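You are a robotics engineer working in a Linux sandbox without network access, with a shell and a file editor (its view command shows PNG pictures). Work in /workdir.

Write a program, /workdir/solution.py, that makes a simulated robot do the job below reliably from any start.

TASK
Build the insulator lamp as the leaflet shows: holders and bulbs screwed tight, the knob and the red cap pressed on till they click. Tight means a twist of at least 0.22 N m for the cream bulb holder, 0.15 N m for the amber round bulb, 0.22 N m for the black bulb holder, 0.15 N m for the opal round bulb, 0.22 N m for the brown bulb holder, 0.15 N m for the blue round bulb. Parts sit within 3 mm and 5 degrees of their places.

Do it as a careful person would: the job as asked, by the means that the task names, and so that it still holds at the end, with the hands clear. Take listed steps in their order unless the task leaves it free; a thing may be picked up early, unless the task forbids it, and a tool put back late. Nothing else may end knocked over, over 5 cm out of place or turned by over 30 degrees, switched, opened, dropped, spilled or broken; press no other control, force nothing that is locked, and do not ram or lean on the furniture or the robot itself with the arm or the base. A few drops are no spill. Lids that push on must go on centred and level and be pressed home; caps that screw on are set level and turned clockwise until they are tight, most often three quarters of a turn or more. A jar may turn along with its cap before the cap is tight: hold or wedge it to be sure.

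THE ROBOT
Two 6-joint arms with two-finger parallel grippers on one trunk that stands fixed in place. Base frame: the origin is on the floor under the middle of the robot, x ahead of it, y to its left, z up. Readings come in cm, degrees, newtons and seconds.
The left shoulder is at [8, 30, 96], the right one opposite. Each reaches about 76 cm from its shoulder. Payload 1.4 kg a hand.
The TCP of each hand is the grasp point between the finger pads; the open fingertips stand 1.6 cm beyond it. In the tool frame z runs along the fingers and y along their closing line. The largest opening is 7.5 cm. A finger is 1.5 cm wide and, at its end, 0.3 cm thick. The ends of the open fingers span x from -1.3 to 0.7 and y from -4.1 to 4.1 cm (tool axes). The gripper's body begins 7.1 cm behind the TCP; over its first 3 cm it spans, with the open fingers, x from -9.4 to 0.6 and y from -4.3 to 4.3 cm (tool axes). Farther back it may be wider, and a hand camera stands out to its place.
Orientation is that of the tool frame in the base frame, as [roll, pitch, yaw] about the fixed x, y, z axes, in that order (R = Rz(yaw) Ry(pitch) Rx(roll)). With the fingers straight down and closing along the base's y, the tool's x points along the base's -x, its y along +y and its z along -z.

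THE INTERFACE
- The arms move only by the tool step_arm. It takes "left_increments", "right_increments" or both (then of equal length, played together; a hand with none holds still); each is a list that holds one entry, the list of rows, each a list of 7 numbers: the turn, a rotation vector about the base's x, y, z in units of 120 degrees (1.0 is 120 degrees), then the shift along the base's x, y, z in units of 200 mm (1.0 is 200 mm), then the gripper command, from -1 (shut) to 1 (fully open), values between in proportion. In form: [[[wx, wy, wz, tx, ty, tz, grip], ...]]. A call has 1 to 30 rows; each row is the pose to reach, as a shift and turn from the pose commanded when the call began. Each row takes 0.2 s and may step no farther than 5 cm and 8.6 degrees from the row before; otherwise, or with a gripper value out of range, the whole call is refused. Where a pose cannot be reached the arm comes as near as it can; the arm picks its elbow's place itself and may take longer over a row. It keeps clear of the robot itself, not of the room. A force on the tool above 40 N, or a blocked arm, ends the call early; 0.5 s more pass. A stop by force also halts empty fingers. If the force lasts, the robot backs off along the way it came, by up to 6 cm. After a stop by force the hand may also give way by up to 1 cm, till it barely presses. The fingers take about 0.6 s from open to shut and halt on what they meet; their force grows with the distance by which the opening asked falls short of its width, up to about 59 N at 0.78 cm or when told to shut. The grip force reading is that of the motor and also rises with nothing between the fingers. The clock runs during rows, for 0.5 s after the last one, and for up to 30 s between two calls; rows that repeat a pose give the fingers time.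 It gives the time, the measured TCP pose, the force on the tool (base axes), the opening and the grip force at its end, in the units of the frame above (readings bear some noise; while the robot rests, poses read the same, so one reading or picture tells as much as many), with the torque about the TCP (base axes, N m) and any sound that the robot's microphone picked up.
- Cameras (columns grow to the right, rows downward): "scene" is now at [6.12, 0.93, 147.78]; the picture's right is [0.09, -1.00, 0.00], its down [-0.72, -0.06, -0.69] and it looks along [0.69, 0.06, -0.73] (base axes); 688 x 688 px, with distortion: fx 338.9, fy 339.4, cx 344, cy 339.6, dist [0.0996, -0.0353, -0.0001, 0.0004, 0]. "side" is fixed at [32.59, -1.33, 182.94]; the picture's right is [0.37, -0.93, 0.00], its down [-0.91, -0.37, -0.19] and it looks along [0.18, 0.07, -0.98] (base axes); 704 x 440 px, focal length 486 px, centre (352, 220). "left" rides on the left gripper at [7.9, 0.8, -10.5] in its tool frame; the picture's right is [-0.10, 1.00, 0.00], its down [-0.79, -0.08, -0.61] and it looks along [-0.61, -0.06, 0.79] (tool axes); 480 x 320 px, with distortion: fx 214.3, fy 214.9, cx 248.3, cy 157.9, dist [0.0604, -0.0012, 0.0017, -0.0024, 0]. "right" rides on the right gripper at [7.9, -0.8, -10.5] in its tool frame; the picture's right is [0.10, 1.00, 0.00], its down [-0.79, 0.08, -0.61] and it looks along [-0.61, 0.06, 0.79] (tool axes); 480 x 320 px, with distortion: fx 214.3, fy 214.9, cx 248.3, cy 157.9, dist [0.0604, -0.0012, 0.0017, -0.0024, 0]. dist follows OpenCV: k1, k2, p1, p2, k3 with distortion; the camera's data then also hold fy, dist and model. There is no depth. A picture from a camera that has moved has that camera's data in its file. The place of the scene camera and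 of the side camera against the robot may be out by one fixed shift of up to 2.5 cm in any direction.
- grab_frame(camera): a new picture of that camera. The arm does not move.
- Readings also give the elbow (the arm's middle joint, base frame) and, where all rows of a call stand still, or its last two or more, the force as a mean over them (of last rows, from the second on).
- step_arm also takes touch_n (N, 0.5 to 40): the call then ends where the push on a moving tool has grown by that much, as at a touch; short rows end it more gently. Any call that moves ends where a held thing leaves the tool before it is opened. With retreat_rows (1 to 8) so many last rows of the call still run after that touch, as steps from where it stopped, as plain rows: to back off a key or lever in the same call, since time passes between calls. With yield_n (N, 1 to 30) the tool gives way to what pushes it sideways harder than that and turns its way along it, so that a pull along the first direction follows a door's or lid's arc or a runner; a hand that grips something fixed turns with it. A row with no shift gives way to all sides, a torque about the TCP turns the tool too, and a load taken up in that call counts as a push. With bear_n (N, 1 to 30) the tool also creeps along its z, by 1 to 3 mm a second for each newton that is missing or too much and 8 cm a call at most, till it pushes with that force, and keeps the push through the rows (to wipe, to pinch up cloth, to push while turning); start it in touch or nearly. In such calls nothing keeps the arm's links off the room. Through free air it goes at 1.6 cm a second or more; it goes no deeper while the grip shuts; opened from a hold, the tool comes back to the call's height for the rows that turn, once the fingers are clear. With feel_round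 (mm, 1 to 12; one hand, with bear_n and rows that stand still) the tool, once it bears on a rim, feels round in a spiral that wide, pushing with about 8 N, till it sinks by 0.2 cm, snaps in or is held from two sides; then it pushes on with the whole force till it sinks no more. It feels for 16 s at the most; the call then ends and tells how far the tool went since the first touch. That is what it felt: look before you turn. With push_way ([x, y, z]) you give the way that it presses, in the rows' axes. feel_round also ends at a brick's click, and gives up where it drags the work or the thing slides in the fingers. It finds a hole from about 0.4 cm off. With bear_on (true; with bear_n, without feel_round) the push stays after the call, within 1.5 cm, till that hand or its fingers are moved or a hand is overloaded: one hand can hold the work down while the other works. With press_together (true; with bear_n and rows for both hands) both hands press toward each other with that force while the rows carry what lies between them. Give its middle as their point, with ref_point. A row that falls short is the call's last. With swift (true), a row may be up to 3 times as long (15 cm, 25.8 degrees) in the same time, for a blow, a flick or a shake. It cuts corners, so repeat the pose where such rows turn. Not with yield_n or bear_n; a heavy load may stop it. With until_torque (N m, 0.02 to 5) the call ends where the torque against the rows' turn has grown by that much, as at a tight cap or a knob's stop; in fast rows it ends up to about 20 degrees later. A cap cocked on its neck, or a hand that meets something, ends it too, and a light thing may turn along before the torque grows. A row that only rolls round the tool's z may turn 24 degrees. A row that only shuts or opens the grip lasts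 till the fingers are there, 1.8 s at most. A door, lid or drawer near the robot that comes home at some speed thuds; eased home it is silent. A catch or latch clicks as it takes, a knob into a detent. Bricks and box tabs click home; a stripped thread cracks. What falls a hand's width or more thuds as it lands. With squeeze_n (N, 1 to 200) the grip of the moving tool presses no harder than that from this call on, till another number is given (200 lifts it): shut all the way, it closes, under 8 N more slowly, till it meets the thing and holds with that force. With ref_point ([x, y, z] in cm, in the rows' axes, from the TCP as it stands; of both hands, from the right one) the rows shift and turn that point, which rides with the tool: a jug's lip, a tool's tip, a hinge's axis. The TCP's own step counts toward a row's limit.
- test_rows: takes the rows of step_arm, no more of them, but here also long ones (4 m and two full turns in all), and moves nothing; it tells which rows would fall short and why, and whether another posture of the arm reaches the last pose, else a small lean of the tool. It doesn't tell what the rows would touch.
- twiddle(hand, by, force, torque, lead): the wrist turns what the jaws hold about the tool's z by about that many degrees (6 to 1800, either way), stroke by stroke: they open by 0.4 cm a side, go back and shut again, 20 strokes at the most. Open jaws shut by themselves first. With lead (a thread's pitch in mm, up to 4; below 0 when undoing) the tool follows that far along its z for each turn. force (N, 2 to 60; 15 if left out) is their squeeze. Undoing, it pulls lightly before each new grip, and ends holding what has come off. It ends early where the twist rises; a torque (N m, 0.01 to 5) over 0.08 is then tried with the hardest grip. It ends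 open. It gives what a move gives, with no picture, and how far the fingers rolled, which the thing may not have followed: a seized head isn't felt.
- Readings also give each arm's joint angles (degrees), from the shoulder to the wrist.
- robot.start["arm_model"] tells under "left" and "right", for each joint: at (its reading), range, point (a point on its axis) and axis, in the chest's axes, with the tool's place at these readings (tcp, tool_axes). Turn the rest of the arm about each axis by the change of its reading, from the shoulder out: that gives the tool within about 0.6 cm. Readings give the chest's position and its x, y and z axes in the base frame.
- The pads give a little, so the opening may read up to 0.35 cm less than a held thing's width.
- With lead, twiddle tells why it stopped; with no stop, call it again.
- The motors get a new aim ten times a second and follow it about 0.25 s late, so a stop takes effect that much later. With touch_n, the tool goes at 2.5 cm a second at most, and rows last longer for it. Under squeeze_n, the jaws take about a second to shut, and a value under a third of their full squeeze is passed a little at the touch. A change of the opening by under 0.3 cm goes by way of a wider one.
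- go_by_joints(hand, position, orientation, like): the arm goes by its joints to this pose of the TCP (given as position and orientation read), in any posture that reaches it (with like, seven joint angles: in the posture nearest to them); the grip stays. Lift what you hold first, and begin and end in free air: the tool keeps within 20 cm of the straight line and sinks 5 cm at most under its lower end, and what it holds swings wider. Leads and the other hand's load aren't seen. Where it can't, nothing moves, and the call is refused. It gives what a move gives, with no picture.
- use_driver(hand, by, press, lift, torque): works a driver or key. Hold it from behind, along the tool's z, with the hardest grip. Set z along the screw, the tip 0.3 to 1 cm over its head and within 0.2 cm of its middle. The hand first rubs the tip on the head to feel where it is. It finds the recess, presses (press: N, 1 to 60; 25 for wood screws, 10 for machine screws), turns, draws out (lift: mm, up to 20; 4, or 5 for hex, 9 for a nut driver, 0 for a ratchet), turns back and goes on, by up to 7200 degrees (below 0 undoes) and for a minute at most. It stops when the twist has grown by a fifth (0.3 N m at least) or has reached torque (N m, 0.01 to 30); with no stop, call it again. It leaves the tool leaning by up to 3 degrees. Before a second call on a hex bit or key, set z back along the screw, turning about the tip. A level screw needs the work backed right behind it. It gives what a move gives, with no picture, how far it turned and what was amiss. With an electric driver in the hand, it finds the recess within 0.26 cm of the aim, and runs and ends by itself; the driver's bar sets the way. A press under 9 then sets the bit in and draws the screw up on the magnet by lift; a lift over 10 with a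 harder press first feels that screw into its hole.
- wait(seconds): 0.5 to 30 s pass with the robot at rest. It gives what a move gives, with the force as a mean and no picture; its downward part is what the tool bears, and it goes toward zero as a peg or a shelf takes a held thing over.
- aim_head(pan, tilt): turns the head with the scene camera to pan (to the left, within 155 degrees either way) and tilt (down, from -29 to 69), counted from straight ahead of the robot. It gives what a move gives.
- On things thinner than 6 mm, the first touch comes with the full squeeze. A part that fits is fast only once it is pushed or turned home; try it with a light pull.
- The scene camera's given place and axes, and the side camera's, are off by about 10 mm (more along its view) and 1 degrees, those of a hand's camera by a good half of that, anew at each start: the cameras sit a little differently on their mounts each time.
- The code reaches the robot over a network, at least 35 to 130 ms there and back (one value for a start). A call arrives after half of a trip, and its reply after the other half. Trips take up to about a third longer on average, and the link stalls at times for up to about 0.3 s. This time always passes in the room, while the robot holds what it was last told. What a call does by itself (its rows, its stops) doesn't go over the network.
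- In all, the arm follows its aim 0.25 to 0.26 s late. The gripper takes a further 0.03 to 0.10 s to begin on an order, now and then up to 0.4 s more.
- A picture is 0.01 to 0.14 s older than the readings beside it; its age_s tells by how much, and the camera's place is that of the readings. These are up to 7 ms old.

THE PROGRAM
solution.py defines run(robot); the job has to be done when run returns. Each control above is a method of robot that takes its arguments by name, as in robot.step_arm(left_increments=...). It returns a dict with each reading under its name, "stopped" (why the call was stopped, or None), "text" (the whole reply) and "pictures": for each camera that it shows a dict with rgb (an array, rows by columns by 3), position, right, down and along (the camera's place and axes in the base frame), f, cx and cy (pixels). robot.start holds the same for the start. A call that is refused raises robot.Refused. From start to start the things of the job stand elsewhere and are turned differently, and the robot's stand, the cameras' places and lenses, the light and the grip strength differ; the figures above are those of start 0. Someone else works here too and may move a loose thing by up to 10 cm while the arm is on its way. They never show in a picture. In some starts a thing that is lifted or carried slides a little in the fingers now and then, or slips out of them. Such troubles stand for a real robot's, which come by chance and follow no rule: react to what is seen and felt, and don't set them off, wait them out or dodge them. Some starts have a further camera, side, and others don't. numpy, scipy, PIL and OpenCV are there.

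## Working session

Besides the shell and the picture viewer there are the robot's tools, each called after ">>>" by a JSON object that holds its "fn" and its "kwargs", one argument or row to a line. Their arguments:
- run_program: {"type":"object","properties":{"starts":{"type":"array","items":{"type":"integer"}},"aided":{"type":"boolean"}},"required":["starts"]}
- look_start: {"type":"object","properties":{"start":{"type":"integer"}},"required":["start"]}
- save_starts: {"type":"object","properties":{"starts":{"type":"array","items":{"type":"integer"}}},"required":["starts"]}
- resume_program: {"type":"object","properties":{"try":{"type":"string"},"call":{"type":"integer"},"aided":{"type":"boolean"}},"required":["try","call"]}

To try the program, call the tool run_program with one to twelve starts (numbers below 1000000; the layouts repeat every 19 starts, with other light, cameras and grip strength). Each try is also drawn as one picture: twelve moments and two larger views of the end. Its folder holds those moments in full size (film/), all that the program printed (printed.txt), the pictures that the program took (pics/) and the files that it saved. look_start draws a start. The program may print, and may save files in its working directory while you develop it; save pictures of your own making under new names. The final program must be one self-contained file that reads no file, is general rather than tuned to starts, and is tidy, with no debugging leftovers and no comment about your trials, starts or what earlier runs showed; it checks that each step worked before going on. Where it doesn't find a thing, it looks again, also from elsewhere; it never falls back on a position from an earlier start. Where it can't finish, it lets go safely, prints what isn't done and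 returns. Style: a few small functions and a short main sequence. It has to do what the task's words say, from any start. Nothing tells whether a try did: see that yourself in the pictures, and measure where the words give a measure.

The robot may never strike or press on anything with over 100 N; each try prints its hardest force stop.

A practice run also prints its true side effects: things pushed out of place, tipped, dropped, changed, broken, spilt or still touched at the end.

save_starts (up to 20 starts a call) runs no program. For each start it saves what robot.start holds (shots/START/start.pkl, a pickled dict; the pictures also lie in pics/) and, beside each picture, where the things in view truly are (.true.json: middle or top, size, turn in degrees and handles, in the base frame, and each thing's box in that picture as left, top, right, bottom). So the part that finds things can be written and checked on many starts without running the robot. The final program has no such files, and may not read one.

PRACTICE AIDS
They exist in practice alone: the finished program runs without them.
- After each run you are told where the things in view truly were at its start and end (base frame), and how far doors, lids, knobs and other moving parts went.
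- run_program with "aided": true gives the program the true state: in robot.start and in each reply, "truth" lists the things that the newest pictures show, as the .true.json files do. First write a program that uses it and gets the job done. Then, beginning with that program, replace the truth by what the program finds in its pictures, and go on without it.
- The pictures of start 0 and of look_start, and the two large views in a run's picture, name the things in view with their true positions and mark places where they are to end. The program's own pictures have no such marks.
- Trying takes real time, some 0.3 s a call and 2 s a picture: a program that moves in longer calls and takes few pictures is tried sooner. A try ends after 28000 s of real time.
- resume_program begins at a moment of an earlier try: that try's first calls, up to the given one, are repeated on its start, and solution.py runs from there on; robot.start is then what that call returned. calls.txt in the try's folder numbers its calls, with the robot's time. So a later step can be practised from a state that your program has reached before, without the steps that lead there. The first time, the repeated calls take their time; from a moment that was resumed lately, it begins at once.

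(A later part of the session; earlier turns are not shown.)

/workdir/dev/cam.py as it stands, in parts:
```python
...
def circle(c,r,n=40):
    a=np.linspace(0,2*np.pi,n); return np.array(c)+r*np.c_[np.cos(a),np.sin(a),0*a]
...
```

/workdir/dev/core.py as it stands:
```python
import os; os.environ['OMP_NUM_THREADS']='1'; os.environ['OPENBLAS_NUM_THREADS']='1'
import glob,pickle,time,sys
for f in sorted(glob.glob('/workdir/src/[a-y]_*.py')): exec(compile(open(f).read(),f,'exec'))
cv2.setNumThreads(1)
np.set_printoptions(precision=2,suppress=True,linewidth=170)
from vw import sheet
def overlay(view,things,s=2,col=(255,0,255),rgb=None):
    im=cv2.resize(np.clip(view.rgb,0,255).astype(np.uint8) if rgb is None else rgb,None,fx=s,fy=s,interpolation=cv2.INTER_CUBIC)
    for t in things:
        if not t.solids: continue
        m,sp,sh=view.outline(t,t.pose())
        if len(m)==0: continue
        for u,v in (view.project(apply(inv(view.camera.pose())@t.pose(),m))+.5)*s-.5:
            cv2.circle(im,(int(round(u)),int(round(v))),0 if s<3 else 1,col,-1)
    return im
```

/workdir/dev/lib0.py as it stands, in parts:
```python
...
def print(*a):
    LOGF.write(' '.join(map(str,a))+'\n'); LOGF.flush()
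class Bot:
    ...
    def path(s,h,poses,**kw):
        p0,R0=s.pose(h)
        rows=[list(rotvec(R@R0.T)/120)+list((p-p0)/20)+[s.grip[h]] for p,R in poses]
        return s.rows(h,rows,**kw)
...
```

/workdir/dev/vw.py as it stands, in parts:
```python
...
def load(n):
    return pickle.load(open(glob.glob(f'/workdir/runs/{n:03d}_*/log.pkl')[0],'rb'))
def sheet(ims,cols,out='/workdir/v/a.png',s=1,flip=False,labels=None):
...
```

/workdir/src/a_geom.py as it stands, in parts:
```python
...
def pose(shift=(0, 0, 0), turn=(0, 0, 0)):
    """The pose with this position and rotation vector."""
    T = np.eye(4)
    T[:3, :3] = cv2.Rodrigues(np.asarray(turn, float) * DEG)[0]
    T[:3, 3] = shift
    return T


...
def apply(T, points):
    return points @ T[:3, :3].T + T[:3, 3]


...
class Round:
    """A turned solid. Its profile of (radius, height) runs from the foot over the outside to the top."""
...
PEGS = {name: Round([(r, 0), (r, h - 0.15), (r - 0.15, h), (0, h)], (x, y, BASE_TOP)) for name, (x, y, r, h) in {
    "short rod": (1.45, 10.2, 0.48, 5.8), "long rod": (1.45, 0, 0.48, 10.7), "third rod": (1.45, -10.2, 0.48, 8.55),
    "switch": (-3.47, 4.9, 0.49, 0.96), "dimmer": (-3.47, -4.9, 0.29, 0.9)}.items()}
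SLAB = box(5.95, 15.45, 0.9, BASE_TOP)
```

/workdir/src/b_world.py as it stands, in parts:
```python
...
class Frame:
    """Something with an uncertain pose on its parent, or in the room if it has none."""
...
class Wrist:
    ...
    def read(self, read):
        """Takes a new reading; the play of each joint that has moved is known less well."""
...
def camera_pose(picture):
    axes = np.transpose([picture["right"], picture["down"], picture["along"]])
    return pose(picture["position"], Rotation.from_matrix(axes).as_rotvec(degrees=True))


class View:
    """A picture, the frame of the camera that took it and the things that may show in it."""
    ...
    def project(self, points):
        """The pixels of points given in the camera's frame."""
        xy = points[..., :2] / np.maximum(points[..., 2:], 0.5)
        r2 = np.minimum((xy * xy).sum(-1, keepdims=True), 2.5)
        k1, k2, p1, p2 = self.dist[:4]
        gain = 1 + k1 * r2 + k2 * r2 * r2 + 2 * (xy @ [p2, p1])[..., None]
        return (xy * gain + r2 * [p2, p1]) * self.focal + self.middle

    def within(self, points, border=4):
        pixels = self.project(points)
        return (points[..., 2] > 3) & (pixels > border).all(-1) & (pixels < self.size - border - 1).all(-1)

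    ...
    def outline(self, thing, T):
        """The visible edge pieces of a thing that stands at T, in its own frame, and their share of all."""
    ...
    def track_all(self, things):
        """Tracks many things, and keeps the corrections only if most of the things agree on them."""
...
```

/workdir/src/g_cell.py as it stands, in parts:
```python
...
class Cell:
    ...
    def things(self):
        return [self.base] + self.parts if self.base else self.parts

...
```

View /workdir/start0/pics/000_scene.png

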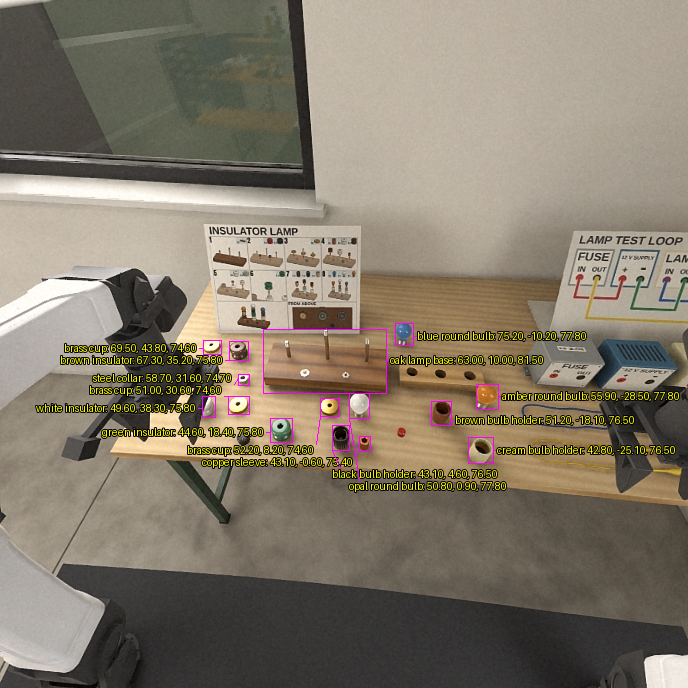

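```bash
cd /workdir && ls runs/009_start17 runs/009_start17/pics | head -120; cat runs/009_start17/dbg.txt | cut -c1-260 | sed -n 1,140p; cat dev/u1.py dev/vw.py; cat shots/0/pics/000_scene.true.json | head -c 1500
```

```text
runs/009_start17:
b317.jpg
b324.jpg
b331.jpg
b337.jpg
b343.jpg
b350.jpg
b465.jpg
b472.jpg
b479.jpg
b485.jpg
b492.jpg
b498.jpg
calls.txt
ck_bulb_449.pkl
ck_cap_377.pkl
ck_knob_416.pkl
ck_pressed_435.pkl
dbg.txt
end.jpg
film
film.png
h367.jpg
h369.jpg
h371.jpg
h373.jpg
h375.jpg
h377.jpg
h406.jpg
h408.jpg
h410.jpg
h412.jpg
h414.jpg
h416.jpg
h443.jpg
h445.jpg
h447.jpg
h449.jpg
h459.jpg
i392.jpg
i431.jpg
p364.jpg
p403.jpg
p440.jpg
pics
printed.txt
r396.jpg
r435.jpg
solution.py

runs/009_start17/pics:
358_left.json
358_left.png
361_left.json
361_left.png
365_left.json
365_left.png
369_left.json
369_left.png
373_left.json
373_left.png
376_left.json
376_left.png
380_left.json
380_left.png
383_left.json
383_left.png
386_left.json
386_left.png
390_left.json
390_left.png
394_left.json
394_left.png
397_left.json
397_left.png
401_left.json
401_left.png
403_left.json
403_left.png
409_left.json
409_left.png
412_left.json
412_left.png
414_left.json
414_left.png
416_left.json
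416_left.png
418_left.json
418_left.png
420_left.json
420_left.png
422_left.json
422_left.png
438_left.json
438_left.png
442_left.json
442_left.png
444_left.json
444_left.png
449_left.json
449_left.png
452_left.json
452_left.png
454_left.json
454_left.png
456_left.json
456_left.png
458_left.json
458_left.png
460_left.json
460_left.png
463_left.json
463_left.png
478_left.json
478_left.png
482_left.json
482_left.png
484_left.json
484_left.png
488_left.json
restored 331.8 331.8
  back [-0.09 -0.07 -0.32] [ 1.44 10.19  9.13] 0.7283638940782422 true [52.4, 23.0, 85.7] tilt 0 yaw -73.0 z [83.2, 88.2]
  shut #318 t336 p[52.25 22.55 86.63] F[-1.1  0.2 -0.4] T[0.03 0.18 0.03] w3.72 g26.6
0 yaw -64 #319 t341 p[52.34 23.47 86.56] F[-0.2  0.2  0.2] T[-0.2   0.33  0.02] w3.72 g26.5 true [52.4, 23.0, 85.6] tilt 0 yaw 157.0 z [83.1, 88.1] base ([51.3, 12.7, 81.5], -88.0)
  back [-0.03 -0.04 -0.08] [ 1.44 10.19  9.12] 0.736177035594289 true [52.4, 23.0, 85.6] tilt 0 yaw 157.0 z [83.1, 88.1]
  shut #325 t349 p[52.24 22.61 86.52] F[0.1 1.1 0.6] T[ 0.02  0.13 -0.02] w3.72 g26.6
1 yaw -64 #326 t354 p[52.3  23.43 86.39] F[-1.2 -0.3  0.5] T[-0.2   0.1   0.01] w3.72 g26.1 true [52.4, 23.0, 85.6] tilt 0 yaw 29.0 z [83.1, 88.1] base ([51.3, 12.7, 81.5], -88.0)
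  back [-0.07  0.05 -0.05] [ 1.44 10.19  9.1 ] 0.7330597308708999 true [52.4, 23.0, 85.6] tilt 0 yaw 29.0 z [83.1, 88.1]
  shut #332 t362 p[52.23 22.63 86.44] F[ 1.4 -0.2  2.4] T[-0.06 -0.03  0.02] w3.76 g25.7
2 yaw -64 #333 t367 p[52.32 23.52 86.34] F[-1.9  0.1  0. ] T[-0.14 -0.08  0.  ] w3.76 g25.2 true [52.4, 23.0, 85.6] tilt 0 yaw -100.0 z [83.1, 88.1] base ([51.3, 12.7, 81.5], -88.0)
  back [ 0.07 -0.04 -0.03] [ 1.43 10.18  9.1 ] 0.7537053786131311 true [52.4, 23.0, 85.6] tilt 0 yaw -100.0 z [83.1, 88.1]
  shut #338 t374 p[52.17 22.62 86.33] F[-3.4  2.8 -0.4] T[-0.06 -0.36 -0.03] w3.72 g25.8
3 yaw -64 #339 t379 p[52.32 23.56 86.29] F[-1.2  0.3  0.2] T[-0.07  0.38  0.03] w3.72 g25.9 true [52.4, 23.0, 85.5] tilt 0 yaw 131.0 z [83.0, 88.0] base ([51.3, 12.7, 81.5], -88.0)
  back [ 0.03  0.11 -0.  ] [ 1.43 10.18  9.09] 0.7431233597398047 true [52.4, 23.0, 85.5] tilt 0 yaw 130.0 z [83.0, 88.0]
  shut #344 t386 p[52.11 22.43 86.33] F[-0.1 -0.1  1.1] T[-0.11 -0.07 -0.03] w3.68 g26.7
4 yaw -65 #345 t391 p[52.26 23.63 86.24] F[-2.   0.2 -0.3] T[-0.14  0.02  0.04] w3.68 g27.0 true [52.4, 23.0, 85.5] tilt 0 yaw 1.0 z [83.0, 88.0] base ([51.3, 12.7, 81.5], -88.0)
  back [ 0.01  0.25 -0.14] [ 1.42 10.18  9.07] 0.7469682753230411 true [52.4, 23.0, 85.5] tilt 0 yaw 1.0 z [83.0, 88.0]
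  shut #351 t399 p[52.12 22.5  86.4 ] F[-3.3  1.4 -0.2] T[ 0.16 -0.23 -0.14] w3.76 g26.1
   #352 > stopped in row 4 (left hand): the torque grew by the amount asked; the commanded pose is now the measured one | stopped in row 4 (left hand): the torque grew by the amount asked; the commanded pose is now the measured one
5 yaw 48 #352 t401 p[51.95 22.61 86.34] F[-1.2  0.7  0.8] T[0.18 0.01 0.05] w3.76 g25.6 true [52.4, 23.0, 85.5] tilt 0 yaw -16.0 z [83.0, 88.0] base ([51.3, 12.7, 81.5], -88.0)
  waited #354 t402 p[51.96 22.62 86.35] F[-0.4 -0.5  0.1] T[ 0.    0.04 -0.01] w3.76 g26.0
true [52.4, 23.0, 85.5] tilt 0 yaw -16.0 z [83.0, 88.0] base ([51.3, 12.7, 81.5], -88.0)
PICK red cap [28.38  9.56 74.  ] cost 0.3923911577329126 yaw -42.40593523290457 tilt 30
   #358 > None | left hand out of reach, approached as far as the arm can: row 12 (row 12: the arm would meet the robot's body; short by 0.5 cm and 2.0 degrees)
 pre [28.38  9.53 74.  ] 0.9148032570369765 None
   #360 > None | left hand out of reach, approached as far as the arm can: row 1 (row 1: the arm would meet the robot's body; short by 1.4 cm and 1.0 degrees)
   #361 > None | left hand out of reach, approached as far as the arm can: row 1 (row 1: the arm would meet the robot's body; short by 0.8 cm and 0.0 degrees)
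 at [ 1.34 -2.14 -4.59]
   #362 > None | left hand out of reach, approached as far as the arm can: row 1 (row 1: the arm would meet the robot's body; short by 2.6 cm and 1.0 degrees)
   #363 > None | left hand out of reach, approached as far as the arm can: row 1 (row 1: the arm would meet the robot's body; short by 2.6 cm and 1.0 degrees)
 at [ 1.34 -2.14 -4.59] #363 t412 p[26.8  11.89 80.55] F[ 0.2 -0.4 -0.2] T[ 0.03 -0.02  0.  ] w3.36 g0.0
 at [ 1.34 -2.12 -4.65] 0.9053000942611082
 shut #365 t413 p[26.8  11.87 80.58] F[ 0.6 -0.2 -0.3] T[0.01 0.04 0.  ] w0.0 g41.6
  held q 0.12 moved [0.01 0.   0.  ] [ 0.   -0.02  0.  ] centre [28.78 10.03 80.67] axis [-0.17 -0.36] None base q 0.78
 up #367 t414 p[26.69 11.76 86.49] F[0.3 0.6 0. ] T[ 0.   -0.03 -0.02] w0.0 g41.8
OVER switch [47.68 17.58 79.16] cost 0.8061133023504289 yaw -16.590464493185898
  held q 0.03 moved [ 0.    0.   -0.01] [0. 0. 0.] centre [50.16 16.6  78.32] axis [-0.76  0.63] None base q 0.66
  held q 0.13 moved [ 0.  0. -0.] [0. 0. 0.] centre [47.96 17.38 81.2 ] axis [-0.12  0.29] None base q 0.7
  held q 0.1 moved [-0.  0.  0.] [0. 0. 0.] centre [47.52 17.51 80.98] axis [0.46 0.06] None base q 0.66
err [-0.16 -0.08  1.07]
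  held q 0.06 moved [ 0.  0. -0.] [ 0. -0.  0.] centre [47.66 17.63 80.75] axis [-0.08 -0.1 ] None base q 0.66
err [-0.    0.04  0.84]
  held q 0.08 moved [ 0.  0. -0.] [ 0. -0.  0.] centre [47.72 17.64 80.29] axis [-0.29  0.  ] None base q 0.67
err [0.06 0.05 0.38]
CHECKPOINT cap call 377 clock 422.9
     [0.03 0.06 0.04] #378 t424 p[45.05 18.42 85.76] F[1.  0.3 1.3] T[-0.01  0.03 -0.01] w0.0 g41.8
     [ 0.01  0.05 -0.21] #379 t425 p[45.03 18.42 85.52] F[ 0.4 -1.1  0.8] T[ 0.02 -0.02  0.01] w0.0 g41.4
     [ 0.02  0.06 -0.42] #380 t426 p[45.03 18.43 85.3 ] F[0.7 0.1 0.4] T[0.02 0.03 0.03] w0.0 g41.8
     [ 0.02  0.08 -0.68] #381 t428 p[45.04 18.45 85.04] F[-1.8 -0.1  0.4] T[0.03 0.05 0.02] w0.0 g42.1
     [ 0.1   0.06 -0.89] #382 t428 p[45.1  18.43 84.83] F[ 0.7 -0.5  0. ] T[ 0.02  0.   -0.03] w0.0 g41.6
     [ 0.06  0.05 -1.23] #383 t430 p[45.06 18.42 84.49] F[-0.5 -0.6 -0.4] T[ 0.01 -0.04  0.01] w0.0 g42.1
     [ 0.11  0.09 -1.43] #384 t431 p[45.12 18.45 84.3 ] F[ 0.2 -0.4  0.9] T[-0.04  0.    0.02] w0.0 g41.0
     [ 0.06  0.14 -1.69] #385 t432 p[45.08 18.5  84.04] F[-0.3 -1.  -0.3] T[0.   0.   0.02] w0.0 g41.3
     [ 0.07  0.11 -1.93] #386 t433 p[45.08 18.47 83.79] F[-0.9 -0.3  0.3] T[ 0.   -0.02 -0.03] w0.0 g41.7
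     [ 0.14  0.1  -2.15] #387 t434 p[45.15 18.47 83.57] F[-0.6 -0.5  0.5] T[0.01 0.04 0.  ] w0.0 g41.5
     [ 0.1   0.11 -2.45] #388 t435 p[45.12 18.48 83.28] F[0.5 0.  0. ] T[0.01 0.01 0.  ] w0.0 g41.8
     [ 0.09  0.11 -2.75] #389 t436 p[45.11 18.48 82.98] F[-0.3  0.   0.9] T[0.   0.01 0.03] w0.0 g41.8
     [ 0.03  0.12 -2.95] #390 t437 p[45.05 18.49 82.78] F[-0.2 -0.6  1. ] T[0.01 0.03 0.  ] w0.0 g41.6
     [ 0.11  0.09 -3.22] #391 t438 p[45.13 18.46 82.5 ] F[0.1 0.  0.2] T[-0.01 -0.01  0.02] w0.0 g41.5
  held q None moved [ 0.  0. -0.] [ 0.   -0.01  0.  ] centre [47.74 17.69 76.81] axis [-0.3  -0.07] None base q 0.63
seat -2.1377889111381565
     [-0.4   0.26 -3.17] #393 t439 p[44.71 18.59 82.6 ] F[-0.3 -0.3 -1.2] T[0.01 0.01 0.  ] w0.0 g41.6
 open #394 t440 p[44.76 18.54 82.65] F[-0.2  0.6 -0.6] T[-0.02  0.01 -0.01] w2.8 g0.0
 after [47.67 17.59 78.4 ] 0.4021534156417743 None
[-3.47  4.9   4.4 ]
PICK black knob [38.72  2.15 74.  ] cost 0.214103946438476 yaw -40.398698589271326 tilt 30
 pre [38.71  2.16 74.  ] 0.8327954566868717 None
 at [-0.11 -0.06 -0.02]
 at [-0.01 -0.02  0.07] #402 t448 p[38.47  2.39 75.99] F[-0.5  0.6  0.6] T[ 0.03 -0.04 -0.01] w4.2 g0.0
 at [0.07 0.02 0.06] 0.8416217427761694
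 shut #404 t449 p[38.38  2.44 75.91] F[-0.4  0.5  0. ] T[ 0.03 -0.01  0.  ] w2.48 g54.3
  held q 0.9 moved [-0.1  -0.    0.03] [-0.05 -0.58 -0.  ] centre [38.42  2.34 80.33] axis [ 0.21 -0.06] None base q 0.66
 up #406 t450 p[38.2   2.53 81.31] F[ 0.9 -1.  -0.5] T[ 0.01 -0.01 -0.02] w2.48 g53.9
OVER dimmer [47.92  7.79 79.1 ] cost 0.226927969104925 yaw -27.910556572810794
  held q 0.92 moved [-0.06  0.01  0.03] [ 0.12  0.19 -0.  ] centre [48.04  7.54 83.55] axis [-1.12  0.6 ] None base q 0.8
  held q 0.87 moved [-0.04  0.01  0.02] [ 0.13  0.4  -0.  ] centre [47.91  7.65 81.75] axis [ 0.18 -0.22] None base q 0.8
  held q 0.91 moved [-0.02  0.    0.01] [ 0.06  0.25 -0.  ] centre [47.88  7.78 80.89] axis [ 0.47 -0.51] None base q 0.79
err [-0.04 -0.01  0.89]
  held q 0.9 moved [-0.02  0.    0.  ] [ 0.03  0.35 -0.  ] centre [47.91  7.82 80.58] axis [ 0.53 -0.29] None base q 0.77
err [-0.02  0.02  0.58]
  held q 0.87 moved [-0.01  0.    0.01] [ 0.03  0.11 -0.  ] centre [48.07  7.72 80.51] axis [-0.43  0.12] None base q 0.75
err [ 0.16 -0.08  0.51]
CHECKPOINT knob call 416 clock 457.8
     [ 0.25 -0.04  0.39] #417 t459 p[47.98  7.85 81.31] F[-0.5  0.6  2.6] T[0.01 0.04 0.04] w2.48 g54.5
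     [ 0.31 -0.13  0.37] #418 t460 p[48.03  7.76 81.29] F[0.4 0.1 4.6] T[ 0.03  0.04 -0.01] w2.48 g54.0
     [ 0.38 -0.16  0.37] #419 t461 p[48.1   7.73 81.29] F[0.3 0.  4.2] T[ 0.03  0.04 -0.01] w2.48 g53.9
     [ 0.44 -0.18  0.35] #420 t462 p[48.15  7.73 81.27] F[-1.8  0.5  6.8] T[ 0.02  0.09 -0.03] w2.48 g53.7
     [ 0.49 -0.18  0.33] #421 t463 p[48.2   7.73 81.25] F[-1.3  2.1  7.5] T[ 0.04  0.1  -0.02] w2.48 g54.2
     [ 0.65 -0.4   0.33] #422 t464 p[48.34  7.51 81.24] F[-2.8  1.5  6.1] T[ 0.02  0.1  -0.03] w2.48 g53.5
     [ 0.81 -0.32  0.37] #423 t465 p[48.5   7.6  81.27] F[-1.9  0.1  8.5] T[0.07 0.14 0.  ] w2.48 g53.8
     [ 0.85 -0.33  0.31] #424 t466 p[48.54  7.59 81.21] F[-3.2  1.   8.6] T[0.07 0.11 0.03] w2.48 g53.7
     [ 0.89 -0.39  0.3 ] #425 t467 p[48.56  7.54 81.21] F[-2.3  1.1  9.3] T[0.11 0.16 0.  ] w2.48 g54.2
     [ 0.94 -0.42  0.28] #426 t468 p[48.61  7.51 81.19] F[-4.4  2.1 10.6] T[0.1  0.12 0.01] w2.48 g54.2
     [ 1.19 -0.55 -0.8 ] #427 t470 p[48.86  7.37 80.11] F[-1.6  1.   4.9] T[0.03 0.11 0.  ] w2.48 g53.7
     [ 1.22 -0.59 -0.81] #428 t470 p[48.88  7.34 80.1 ] F[-2.   1.5  7.1] T[0.06 0.09 0.02] w2.48 g53.7
     [ 1.24 -0.59 -0.84] #429 t472 p[48.9   7.34 80.07] F[-1.2  0.6  7.6] T[0.06 0.12 0.04] w2.48 g54.3
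     [ 1.35 -0.55 -0.82] #430 t473 p[49.    7.38 80.09] F[-1.4  0.7  9.9] T[0.03 0.17 0.03] w2.48 g53.5
  held q 0.75 moved [-0.01  0.    0.01] [-0.04 -0.24  0.  ] centre [49.31  7.17 79.39] axis [-3.53  1.9 ] None base q 0.71
seat 0.2965078488370265
     [ 1.47 -0.64 -0.61] #432 t474 p[49.12  7.29 80.28] F[-0.2 -0.3  5.1] T[ 0.05  0.06 -0.03] w2.48 g54.7
 open #433 t475 p[48.51  7.54 79.72] F[-1.4  0.7  3. ] T[0.03 0.01 0.04] w3.56 g0.3
 after [47.94  7.78 78.68] 0.4870446108130113 None
[-3.44 -4.92  4.68]
CHECKPOINT pressed call 435 clock 476.3
PICK amber round bulb [ 29.43 -25.93  74.  ] cost 0.012225656070156889 yaw -67.26916066998997 tilt 40
 pre [ 29.44 -25.94  74.  ] 0.7010878719592716 true [29.5, -25.7, 77.8] tilt 0 yaw -175.0 z [74.0, 81.6]
 at [0.   0.04 0.03]
 at [0.   0.04 0.03] #439 t482 p[ 29.25 -25.53  79.27] F[-0.2  0.9  0.6] T[-0.01 -0.01  0.01] w6.08 g0.1
 at [0.11 0.06 0.13] 0.6677334578669909
 shut #441 t484 p[ 29.28 -25.62  79.16] F[-1.4  2.6  0.9] T[-0.03  0.    0.  ] w4.4 g26.3
  held q 0.78 moved [ 0.15  0.06 -0.01] [ 0.92 -0.78  0.  ] centre [ 29.25 -25.61  82.82] axis [-0.79 -0.89] true [29.3, -25.5, 82.7] tilt 2 yaw -175.0 z [78.8, 86.6] base q None
 up #443 t486 p[ 29.08 -25.23  84.2 ] F[-1.6  2.4 -0.7] T[-0.02 -0.02  0.01] w4.4 g26.5
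  held q 0.65 moved [-0.02  0.01  0.03] [ 0.1   0.23 -0.  ] centre [52.68 22.74 94.93] axis [-1.1  -1.37] true [52.5, 22.6, 94.9] tilt 1 yaw -71.0 z [91.0, 98.8] base q None
  held q 0.75 moved [0.01 0.01 0.  ] [ 0.08  0.02 -0.  ] centre [52.44 23.24 92.83] axis [-0.09 -0.16] true [52.3, 23.1, 92.8] tilt 0 yaw -71.0 z [89.0, 96.6] base q None
err [0.02 0.21 1.04]
  held q 0.78 moved [-0.01  0.01 -0.  ] [ 0.06  0.01 -0.  ] centre [52.42 23.15 91.95] axis [0.42 0.07] true [52.3, 23.0, 91.9] tilt 1 yaw -71.0 z [88.1, 95.7] base q None
err [-0.03  0.11  0.16]
CHECKPOINT bulb call 449 clock 493.7
     [-0.04  0.05 -0.18] #450 t495 p[52.07 22.84 92.95] F[-0.3 -0.6 -0.2] T[-0.01  0.   -0.04] w4.4 g26.4
     [-0.02  0.08 -0.44] #451 t496 p[52.1  22.88 92.69] F[-0.7  0.5  0. ] T[-0.02  0.    0.  ] w4.4 g26.0
     [ 0.   -0.09 -0.73] #452 t497 p[52.1  22.7  92.41] F[ 1.7 -1.   0.5] T[ 0.    0.05 -0.06] w4.4 g26.1
     [-0.03  0.05 -0.98] #453 t498 p[52.08 22.85 92.15] F[-0.1  0.1  0.5] T[0.02 0.   0.02] w4.4 g26.3
     [-0.02  0.01 -1.31] #454 t499 p[52.08 22.81 91.82] F[-0.6  0.5 -0.6] T[-0.01  0.02  0.01] w4.4 g26.3
     [ 0.    0.03 -1.51] #455 t500 p[52.09 22.83 91.62] F[-0.7 -0.7 -0.8] T[0.01 0.02 0.02] w4.4 g26.0
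     [ 0.01  0.01 -1.99] #456 t501 p[52.12 22.8  91.15] F[ 1.2 -0.8  2.4] T[ 0.14  0.11 -0.03] w4.4 g26.1
     [ 0.03 -0.   -1.98] #457 t502 p[52.12 22.78 91.16] F[ 0.3 -0.4  3.9] T[ 0.19  0.19 -0.04] w4.4 g26.6
     [ 0.07  0.04 -2.01] #458 t503 p[52.15 22.81 91.13] F[-1.4  0.1  6. ] T[-0.02  0.06 -0.02] w4.4 g25.9
  held q 0.79 moved [ 0.01 -0.   -0.  ] [-0.04 -0.24  0.  ] centre [52.57 23.11 89.95] axis [-0.34 -0.23] true [52.4, 23.0, 89.9] tilt 0 yaw -71.0 z [86.1, 93.7] base q None
first #460 t508 p[52.3  23.45 90.93] F[-4.   0.1  1.2] T[-0.03  0.35  0.  ] w4.4 g26.3 true [52.4, 23.0, 89.8] tilt 0 yaw -179.0 z [86.0, 93.6] base ([51.3, 12.7, 81.5], -88.0)
  back [-0.    0.01 -0.3 ] [ 1.45 10.21 12.06] 0.7473180934434404 true [52.4, 23.0, 89.8] tilt 0 yaw -179.0 z [86.0, 93.6]
  shut #466 t516 p[52.19 22.57 91.23] F[-1.1 -0.4  1.9] T[-0.08 -0.03 -0.02] w4.4 g21.0
0 yaw -64 #467 t522 p[52.28 23.55 91.1 ] F[ 3.   1.7 -0.4] T[-0.03  0.43  0.06] w4.4 g21.1 true [52.4, 23.0, 89.7] tilt 0 yaw 52.0 z [85.9, 93.5] base ([51.3, 12.7, 81.5], -88.0)
  back [ 0.02 -0.06 -0.08] [ 1.46 10.22 12.01] 0.7685026606257096 true [52.4, 23.0, 89.7] tilt 0 yaw 52.0 z [85.9, 93.5]
  shut #473 t530 p[52.26 22.69 91.32] F[-1.9  0.   0.2] T[-0.03  0.01  0.02] w4.4 g21.1
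1 yaw -64 #474 t534 p[52.29 23.43 91.15] F[0.4 0.  0.2] T[-0.07  0.42  0.08] w4.4 g20.9 true [52.4, 23.0, 89.5] tilt 0 yaw -77.0 z [85.7, 93.3] base ([51.3, 12.7, 81.5], -88.0)
  back [ 0.03 -0.03 -0.14] [ 1.46 10.22 11.95] 0.7366641208562159 true [52.4, 23.0, 89.5] tilt 0 yaw -77.0 z [85.7, 93.3]
  shut #480 t543 p[52.17 22.58 91.4 ] F[0.3 0.3 0.1] T[0.02 0.04 0.01] w4.4 g20.8
2 yaw -64 #481 t547 p[52.27 23.54 91.18] F[-1.8 -0.8 -0.9] T[-0.07  0.06  0.03] w4.4 g20.8 true [52.4, 23.0, 89.4] tilt 0 yaw 153.0 z [85.6, 93.2] base ([51.3, 12.7, 81.5], -88.0)
  back [ 0.06  0.08 -0.17] [ 1.46 10.22 11.91] 0.7880120090592428 true [52.4, 23.0, 89.4] tilt 0 yaw 153.0 z [85.6, 93.2]
  shut #486 t555 p[52.15 22.53 91.3 ] F[ 0.4 -1.2  0.5] T[-0.03  0.05 -0.01] w4.4 g21.1
from core import *
st=int(sys.argv[1]); rng=np.random.default_rng(1)
L=pickle.load(open(f'../runs/005_start{st}/log.pkl','rb')); S=L[0]['r']
def readpose(r,h): return pose(r[h+'_position'],Rotation.from_euler('xyz',r[h+'_orientation'],degrees=True).as_rotvec(degrees=True))
B=Belief(); tr={}
for l in L:
    for t in l.get('truth') or []: tr.setdefault((t['name'],round(t['centre'][0]),round(t['centre'][1])),t)
parts=[]; common=rng.normal(size=2)*0
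for t in tr.values():
    k=t['name'].split()[-1]
    if k=='base': b=Frame(B,pose([*(t['centre'][:2]+rng.normal(size=2)*.3),74],Z*(t['yaw']+90)),[.4,.4,0,0,0,1],solids=[SLAB,*PEGS.values()]); base=b
    else: b=Frame(B,pose([*(t['centre'][:2]+rng.normal(size=2)*.3),74]),[.4,.4,0,0,0,0],solids=[SHAPES[k]]); parts.append(b)
    b.t=t
print(len(parts))
W={};C={};M={};F={}
for h in SIDE:
    W[h]=Wrist(B,h,readpose(S,h)); M[h]=inv(readpose(S,h))@camera_pose(S['pictures'][h]); print(M[h][:3].ravel())
    C[h]=Frame(B,M[h],[.5]*3+[.5]*3,W[h]); F[h]=[Frame(B,pose(),[0]*6,W[h],[finger(s)]) for s in (1,-1)]
ims=[]
for h in SIDE:
  Q=[l for l in L if l['kind']=='pic' and l['cam']==h and l['tag'][:3]=='cal']
  for n,l in enumerate(Q[::3]):
    t0=time.time(); W[h].read(camera_pose(l['pic'])@inv(M[h]))
    for f,s in zip(F[h],(1,-1)): f.origin=pose(Y*s*l['r'][h+'_width']/2)
    v=View(l['pic'],C[h],parts+[base]+F[h],250)
    T0=W[h].pose().copy()
    fits=[v.track(b) for b in F[h]]+list(v.track_all(parts+[base]).values())
    d=inv(T0)@W[h].pose()
    if n<4 or n>15: print(h,n,'%.2fs'%(time.time()-t0),d[:3,3],rotvec(d),' '.join('%.2f'%f.quality for f in fits if f))
    if n in (0,1,8): ims.append(overlay(v,v.things))
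  print(W[h].errors, (inv(M[h])@C[h].origin)[:3,3], C[h].origin[:3,3]-M[h][:3,3])
print(np.array([p.pose()[:2,3]-p.t['centre'][:2] for p in parts+[base]]).T, rotvec(base.pose()),base.t['yaw'])
sheet(ims[:4],2)
import cv2,numpy as np,pickle,glob
def load(n):
    return pickle.load(open(glob.glob(f'/workdir/runs/{n:03d}_*/log.pkl')[0],'rb'))
def sheet(ims,cols,out='/workdir/v/a.png',s=1,flip=False,labels=None):
    o=[]
    for k,a in enumerate(ims):
        a=np.ascontiguousarray(a[::-1,::-1] if flip else a)
        a=cv2.resize(a,None,fx=s,fy=s,interpolation=cv2.INTER_CUBIC if s>1 else cv2.INTER_AREA)
        if labels: cv2.putText(a,str(labels[k]),(3,14),0,.5,(255,0,255),1,cv2.LINE_AA)
        o.append(a)
    H=max(a.shape[0] for a in o);W=max(a.shape[1] for a in o)
    o=[np.pad(a,((0,H-a.shape[0]),(0,W-a.shape[1]),(0,0))) for a in o]
    while len(o)%cols:o.append(o[0]*0)
    cv2.imwrite(out,np.vstack([np.hstack(o[i:i+cols]) for i in range(0,len(o),cols)])[:,:,::-1])
{"time_s": 0.0, "things": [{"name": "oak lamp base", "centre": [63.0, 10.0, 81.5], "size": [31.0, 12.0, 15.0], "yaw": -90.0, "tilt": 0, "foot_top_z": [74.0, 88.9], "box": [263, 329, 386, 393]}, {"name": "brass cup", "centre": [51.0, 30.6, 74.6], "size": [4.6, 4.6, 1.2], "yaw": -140.0, "tilt": 0, "foot_top_z": [74.0, 75.2], "box": [228, 396, 249, 414]}, {"name": "brown insulator", "centre": [67.3, 35.2, 75.8], "size": [4.4, 4.2, 3.6], "yaw": 162.0, "tilt": 0, "foot_top_z": [74.0, 77.6], "box": [229, 341, 248, 360]}, {"name": "brass cup", "centre": [69.5, 43.8, 74.6], "size": [4.6, 4.6, 1.2], "yaw": -47.0, "tilt": 0, "foot_top_z": [74.0, 75.2], "box": [203, 340, 221, 354]}, {"name": "white insulator", "centre": [49.6, 38.3, 75.8], "size": [4.4, 4.2, 3.6], "yaw": -20.0, "tilt": 0, "foot_top_z": [74.0, 77.6],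 "box": [202, 396, 215, 417]}, {"name": "steel collar", "centre": [58.7, 31.6, 74.7], "size": [2.6, 2.6, 1.4], "yaw": -174.0, "tilt": 0, "foot_top_z": [74.0, 75.4], "box": [238, 374, 249, 385]}, {"name": "green insulator", "centre": [44.6, 18.4, 75.8], "size": [4.4, 4.2, 3.6], "yaw": 46.0, "tilt": 0, "foot_top_z": [74.0, 77.6], "box": [270, 418, 292, 442]}, {"name": "brass cup", "centre": [52.2, 8.2, 74.6], "size": [4.6, 4.6, 1.2], "yaw": 177.0, "tilt": 0, "foot_top_z": [74.0, 75.2], "box": [320, 398, 339, 416]}, {"name": "copper sleeve", "centre": [43.1, -0.6, 75.4], "size": [2.2, 2.2, 2.8], "yaw": 101.0, "tilt": 0, "foot_top_z": [74.0, 76.8], "box": [359, 436, 370, 451]}, {
```

```bash
cd /workdir/dev && cat > ld.py <<'EOF'
from core import *
import json
class _U(pickle.Unpickler):
    def persistent_load(s,n): return globals()[n]
def ck(path): return _U(open(path,'rb')).load()[1]
def pic(path):
    j=json.load(open(path[:-4]+'.json')); j['rgb']=cv2.imread(path)[:,:,::-1].copy(); return j
def replay(cell,arm,p,held=False):
    arm.wrist.read(camera_pose(p)@inv(arm.mount))
    v=View(p,arm.camera,cell.things()+arm.fingers,250)
    v.fits=v.track_all([t for t in cell.things() if t is not arm.held]); return v
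def crop(v,rgb,point,half,things,s=8):
    c=v.project(apply(inv(v.camera.pose()),point)); z=apply(inv(v.camera.pose()),point)[2]; r=half*214/z; k=150/r
    M=np.array([[k,0,150-k*c[0]],[0,k,150-k*c[1]]]); im=cv2.warpAffine(rgb,M,(300,300),flags=cv2.INTER_CUBIC); raw=im.copy()
    for t in things:
        m,sp,sh=v.outline(t,t.pose())
        if len(m):
            for u,w in v.project(apply(inv(v.camera.pose())@t.pose(),m))@M[:,:2].T+M[:,2]: cv2.circle(im,(int(round(u)),int(round(w))),1,(255,0,255),-1)
    return raw,im
EOF
cat > u4.py <<'EOF'
from ld import *
cell=ck('../runs/009_start17/ck_knob_416.pkl'); L=cell.arms[0]; L.held=None
cell.parts=[p for p in cell.parts if p.kind not in('knob','cap')]
print(json.load(open('../runs/009_start17/pics/416_left.json')))
out=[]
for f in sorted(glob.glob('../runs/00[69]_start17/pics/*_left.png')):
    p=pic(f)
    L.wrist.read(camera_pose(p)@inv(L.mount)); v=View(p,L.camera,[cell.base],250)
    ds=[]
    for n in ('switch','dimmer'):
        q=apply(inv(L.camera.pose())@cell.base.pose(),PEGS[n].at); ds.append(norm(q) if v.within(q,15) else 99)
    print(f,np.array(ds))
EOF
python u4.py
```

```text
{'position': [34.01, 22.33, 92.29], 'right': [0.3475, 0.9373, 0.0272], 'down': [0.3599, -0.1601, 0.9191], 'along': [0.8659, -0.3097, -0.393], 'f': 214.3, 'cx': 248.3, 'cy': 157.9, 'fy': 214.9, 'dist': [0.0604, -0.0012, 0.0017, -0.0024, 0], 'model': 'radial', 'age_s': 0.023}
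../runs/006_start17/pics/000_left.png [38.04 40.9 ]
../runs/006_start17/pics/006_left.png [33.09 37.15]
../runs/006_start17/pics/009_left.png [24.38 28.69]
../runs/006_start17/pics/011_left.png [26.83 28.63]
../runs/006_start17/pics/014_left.png [23.26 28.54]
../runs/006_start17/pics/016_left.png [30.13 35.52]
../runs/006_start17/pics/022_left.png [26.8 32.7]
../runs/006_start17/pics/025_left.png [27.56 33.29]
../runs/006_start17/pics/028_left.png [99 99]
../runs/006_start17/pics/030_left.png [99 99]
../runs/006_start17/pics/034_left.png [15.98 99.  ]
../runs/006_start17/pics/040_left.png [15.3 99. ]
../runs/006_start17/pics/046_left.png [16.04 99.  ]
../runs/006_start17/pics/052_left.png [15.05 99.  ]
../runs/006_start17/pics/058_left.png [16.19 99.  ]
../runs/006_start17/pics/063_left.png [15.31 99.  ]
../runs/006_start17/pics/069_left.png [16.41 99.  ]
../runs/006_start17/pics/075_left.png [15.35 99.  ]
../runs/006_start17/pics/081_left.png [15.98 99.  ]
../runs/006_start17/pics/087_left.png [15.03 99.  ]
../runs/006_start17/pics/092_left.png [15.85 99.  ]
../runs/006_start17/pics/098_left.png [15.13 99.  ]
../runs/006_start17/pics/104_left.png [16.14 99.  ]
../runs/006_start17/pics/110_left.png [15.28 99.  ]
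../runs/006_start17/pics/116_left.png [17.33 99.  ]
../runs/006_start17/pics/118_left.png [99 99]
../runs/006_start17/pics/122_left.png [99 99]
../runs/006_start17/pics/125_left.png [99 99]
../runs/006_start17/pics/128_left.png [99 99]
../runs/006_start17/pics/130_left.png [99 99]
../runs/006_start17/pics/134_left.png [15.84 99.  ]
../runs/006_start17/pics/140_left.png [14.76 99.  ]
../runs/006_start17/pics/146_left.png [99 99]
../runs/006_start17/pics/151_left.png [14.76 99.  ]
../runs/006_start17/pics/157_left.png [99 99]
../runs/006_start17/pics/163_left.png [14.66 99.  ]
../runs/006_start17/pics/168_left.png [99 99]
../runs/006_start17/pics/174_left.png [14.56 99.  ]
../runs/006_start17/pics/179_left.png [99 99]
../runs/006_start17/pics/185_left.png [99 99]
../runs/006_start17/pics/190_left.png [99 99]
../runs/006_start17/pics/196_left.png [99 99]
../runs/006_start17/pics/201_left.png [99 99]
../runs/006_start17/pics/207_left.png [14.71 99.  ]
../runs/006_start17/pics/212_left.png [16.55 23.41]
../runs/009_start17/pics/358_left.png [99 99]
../runs/009_start17/pics/361_left.png [21.38 30.19]
../runs/009_start17/pics/365_left.png [99 99]
../runs/009_start17/pics/369_left.png [21.34 30.14]
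../runs/009_start17/pics/373_left.png [99 99]
../runs/009_start17/pics/376_left.png [21.32 30.13]
../runs/009_start17/pics/380_left.png [99 99]
../runs/009_start17/pics/383_left.png [21.35 30.18]
../runs/009_start17/pics/386_left.png [99 99]
../runs/009_start17/pics/390_left.png [21.51 30.36]
../runs/009_start17/pics/394_left.png [99 99]
../runs/009_start17/pics/397_left.png [99 99]
../runs/009_start17/pics/401_left.png [99 99]
../runs/009_start17/pics/403_left.png [30.54 33.07]
../runs/009_start17/pics/409_left.png [30.59 33.13]
../runs/009_start17/pics/412_left.png [32.58 34.98]
../runs/009_start17/pics/414_left.png [16.35 21.27]
../runs/009_start17/pics/416_left.png [20.  24.5]
../runs/009_start17/pics/418_left.png [20.21 24.71]
../runs/009_start17/pics/420_left.png [19.96 24.53]
../runs/009_start17/pics/422_left.png [19.62 24.27]
../runs/009_start17/pics/438_left.png [17.57 22.65]
../runs/009_start17/pics/442_left.png [22.19 26.67]
../runs/009_start17/pics/444_left.png [99.   22.07]
../runs/009_start17/pics/449_left.png [99.   18.74]
../runs/009_start17/pics/452_left.png [99.   20.36]
../runs/009_start17/pics/454_left.png [99.   16.49]
../runs/009_start17/pics/456_left.png [99.   15.51]
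../runs/009_start17/pics/458_left.png [13.78 15.07]
../runs/009_start17/pics/460_left.png [13.51 14.86]
../runs/009_start17/pics/463_left.png [13.29 14.6 ]
../runs/009_start17/pics/478_left.png [99.  12.8]
../runs/009_start17/pics/482_left.png [15.53 17.44]
../runs/009_start17/pics/484_left.png [99 99]
../runs/009_start17/pics/488_left.png [99 99]
../runs/009_start17/pics/491_left.png [99 99]
../runs/009_start17/pics/493_left.png [99 99]
../runs/009_start17/pics/495_left.png [99 99]
../runs/009_start17/pics/497_left.png [99 99]
../runs/009_start17/pics/507_left.png [99 99]
../runs/009_start17/pics/510_left.png [23.93 32.02]
../runs/009_start17/pics/514_left.png [99 99]
../runs/009_start17/pics/517_left.png [24.15 32.22]
../runs/009_start17/pics/521_left.png [99 99]
../runs/009_start17/pics/524_left.png [24.08 32.13]
../runs/009_start17/pics/529_left.png [99 99]
../runs/009_start17/pics/532_left.png [24.29 32.36]
../runs/009_start17/pics/535_left.png [99 99]
../runs/009_start17/pics/538_left.png [24.29 32.36]
../runs/009_start17/pics/543_left.png [99 99]
../runs/009_start17/pics/546_left.png [24.21 32.29]
../runs/009_start17/pics/549_left.png [99 99]
../runs/009_start17/pics/552_left.png [23.75 31.83]
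../runs/009_start17/pics/555_left.png [24.04 32.12]
../runs/009_start17/pics/557_left.png [24.3  32.36]
../runs/009_start17/pics/559_left.png [24.55 32.58]
../runs/009_start17/pics/561_left.png [24.74 32.7 ]
../runs/009_start17/pics/563_left.png [24.86 32.75]
../runs/009_start17/pics/565_left.png [24.87 32.75]
../runs/009_start17/pics/567_left.png [24.87 32.74]
../runs/009_start17/pics/570_left.png [24.87 32.73]
../runs/009_start17/pics/572_left.png [24.76 32.6 ]
../runs/009_start17/pics/574_left.png [24.79 32.63]
../runs/009_start17/pics/582_left.png [99 99]
../runs/009_start17/pics/584_left.png [99 99]
../runs/009_start17/pics/586_left.png [99 99]
../runs/009_start17/pics/588_left.png [99 99]
../runs/009_start17/pics/590_left.png [99 99]
../runs/009_start17/pics/592_left.png [99 99]
../runs/009_start17/pics/594_left.png [99 99]
../runs/009_start17/pics/596_left.png [99 99]
../runs/009_start17/pics/598_left.png [99 99]
../runs/009_start17/pics/600_left.png [99 99]
../runs/009_start17/pics/602_left.png [99 99]
../runs/009_start17/pics/604_left.png [99.   27.21]
../runs/009_start17/pics/607_left.png [99.   33.73]
```

```bash
cd /workdir/dev && cat > u5.py <<'EOF'
from ld import *
cell=ck('../runs/009_start17/ck_knob_416.pkl'); L=cell.arms[0]; L.held=None
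cell.parts=[p for p in cell.parts if p.kind not in('knob','cap')]
cell.base.solids=[SLAB]+[PEGS[k] for k in PEGS if 'rod' in k]
posts={n:Frame(cell.belief,pose(PEGS[n].at),[0]*6,cell.base,[Round(PEGS[n].profile)]) for n in ('switch','dimmer')}
out=[]
for n,ks in (('dimmer',(414,449,454,456,458)),('switch',(414,458,460,463,482))):
  row=[];row2=[]
  for k in ks:
    p=pic(f'../runs/009_start17/pics/{k}_left.png'); v=replay(cell,L,p)
    a,b=crop(v,p['rgb'],posts[n].pose()[:3,3]+.5*Z,1.8,list(posts.values())); row.append(a); row2.append(b)
  out+=row+row2
sheet(out,5)
EOF
python u5.py
```

```text
(no output)
```

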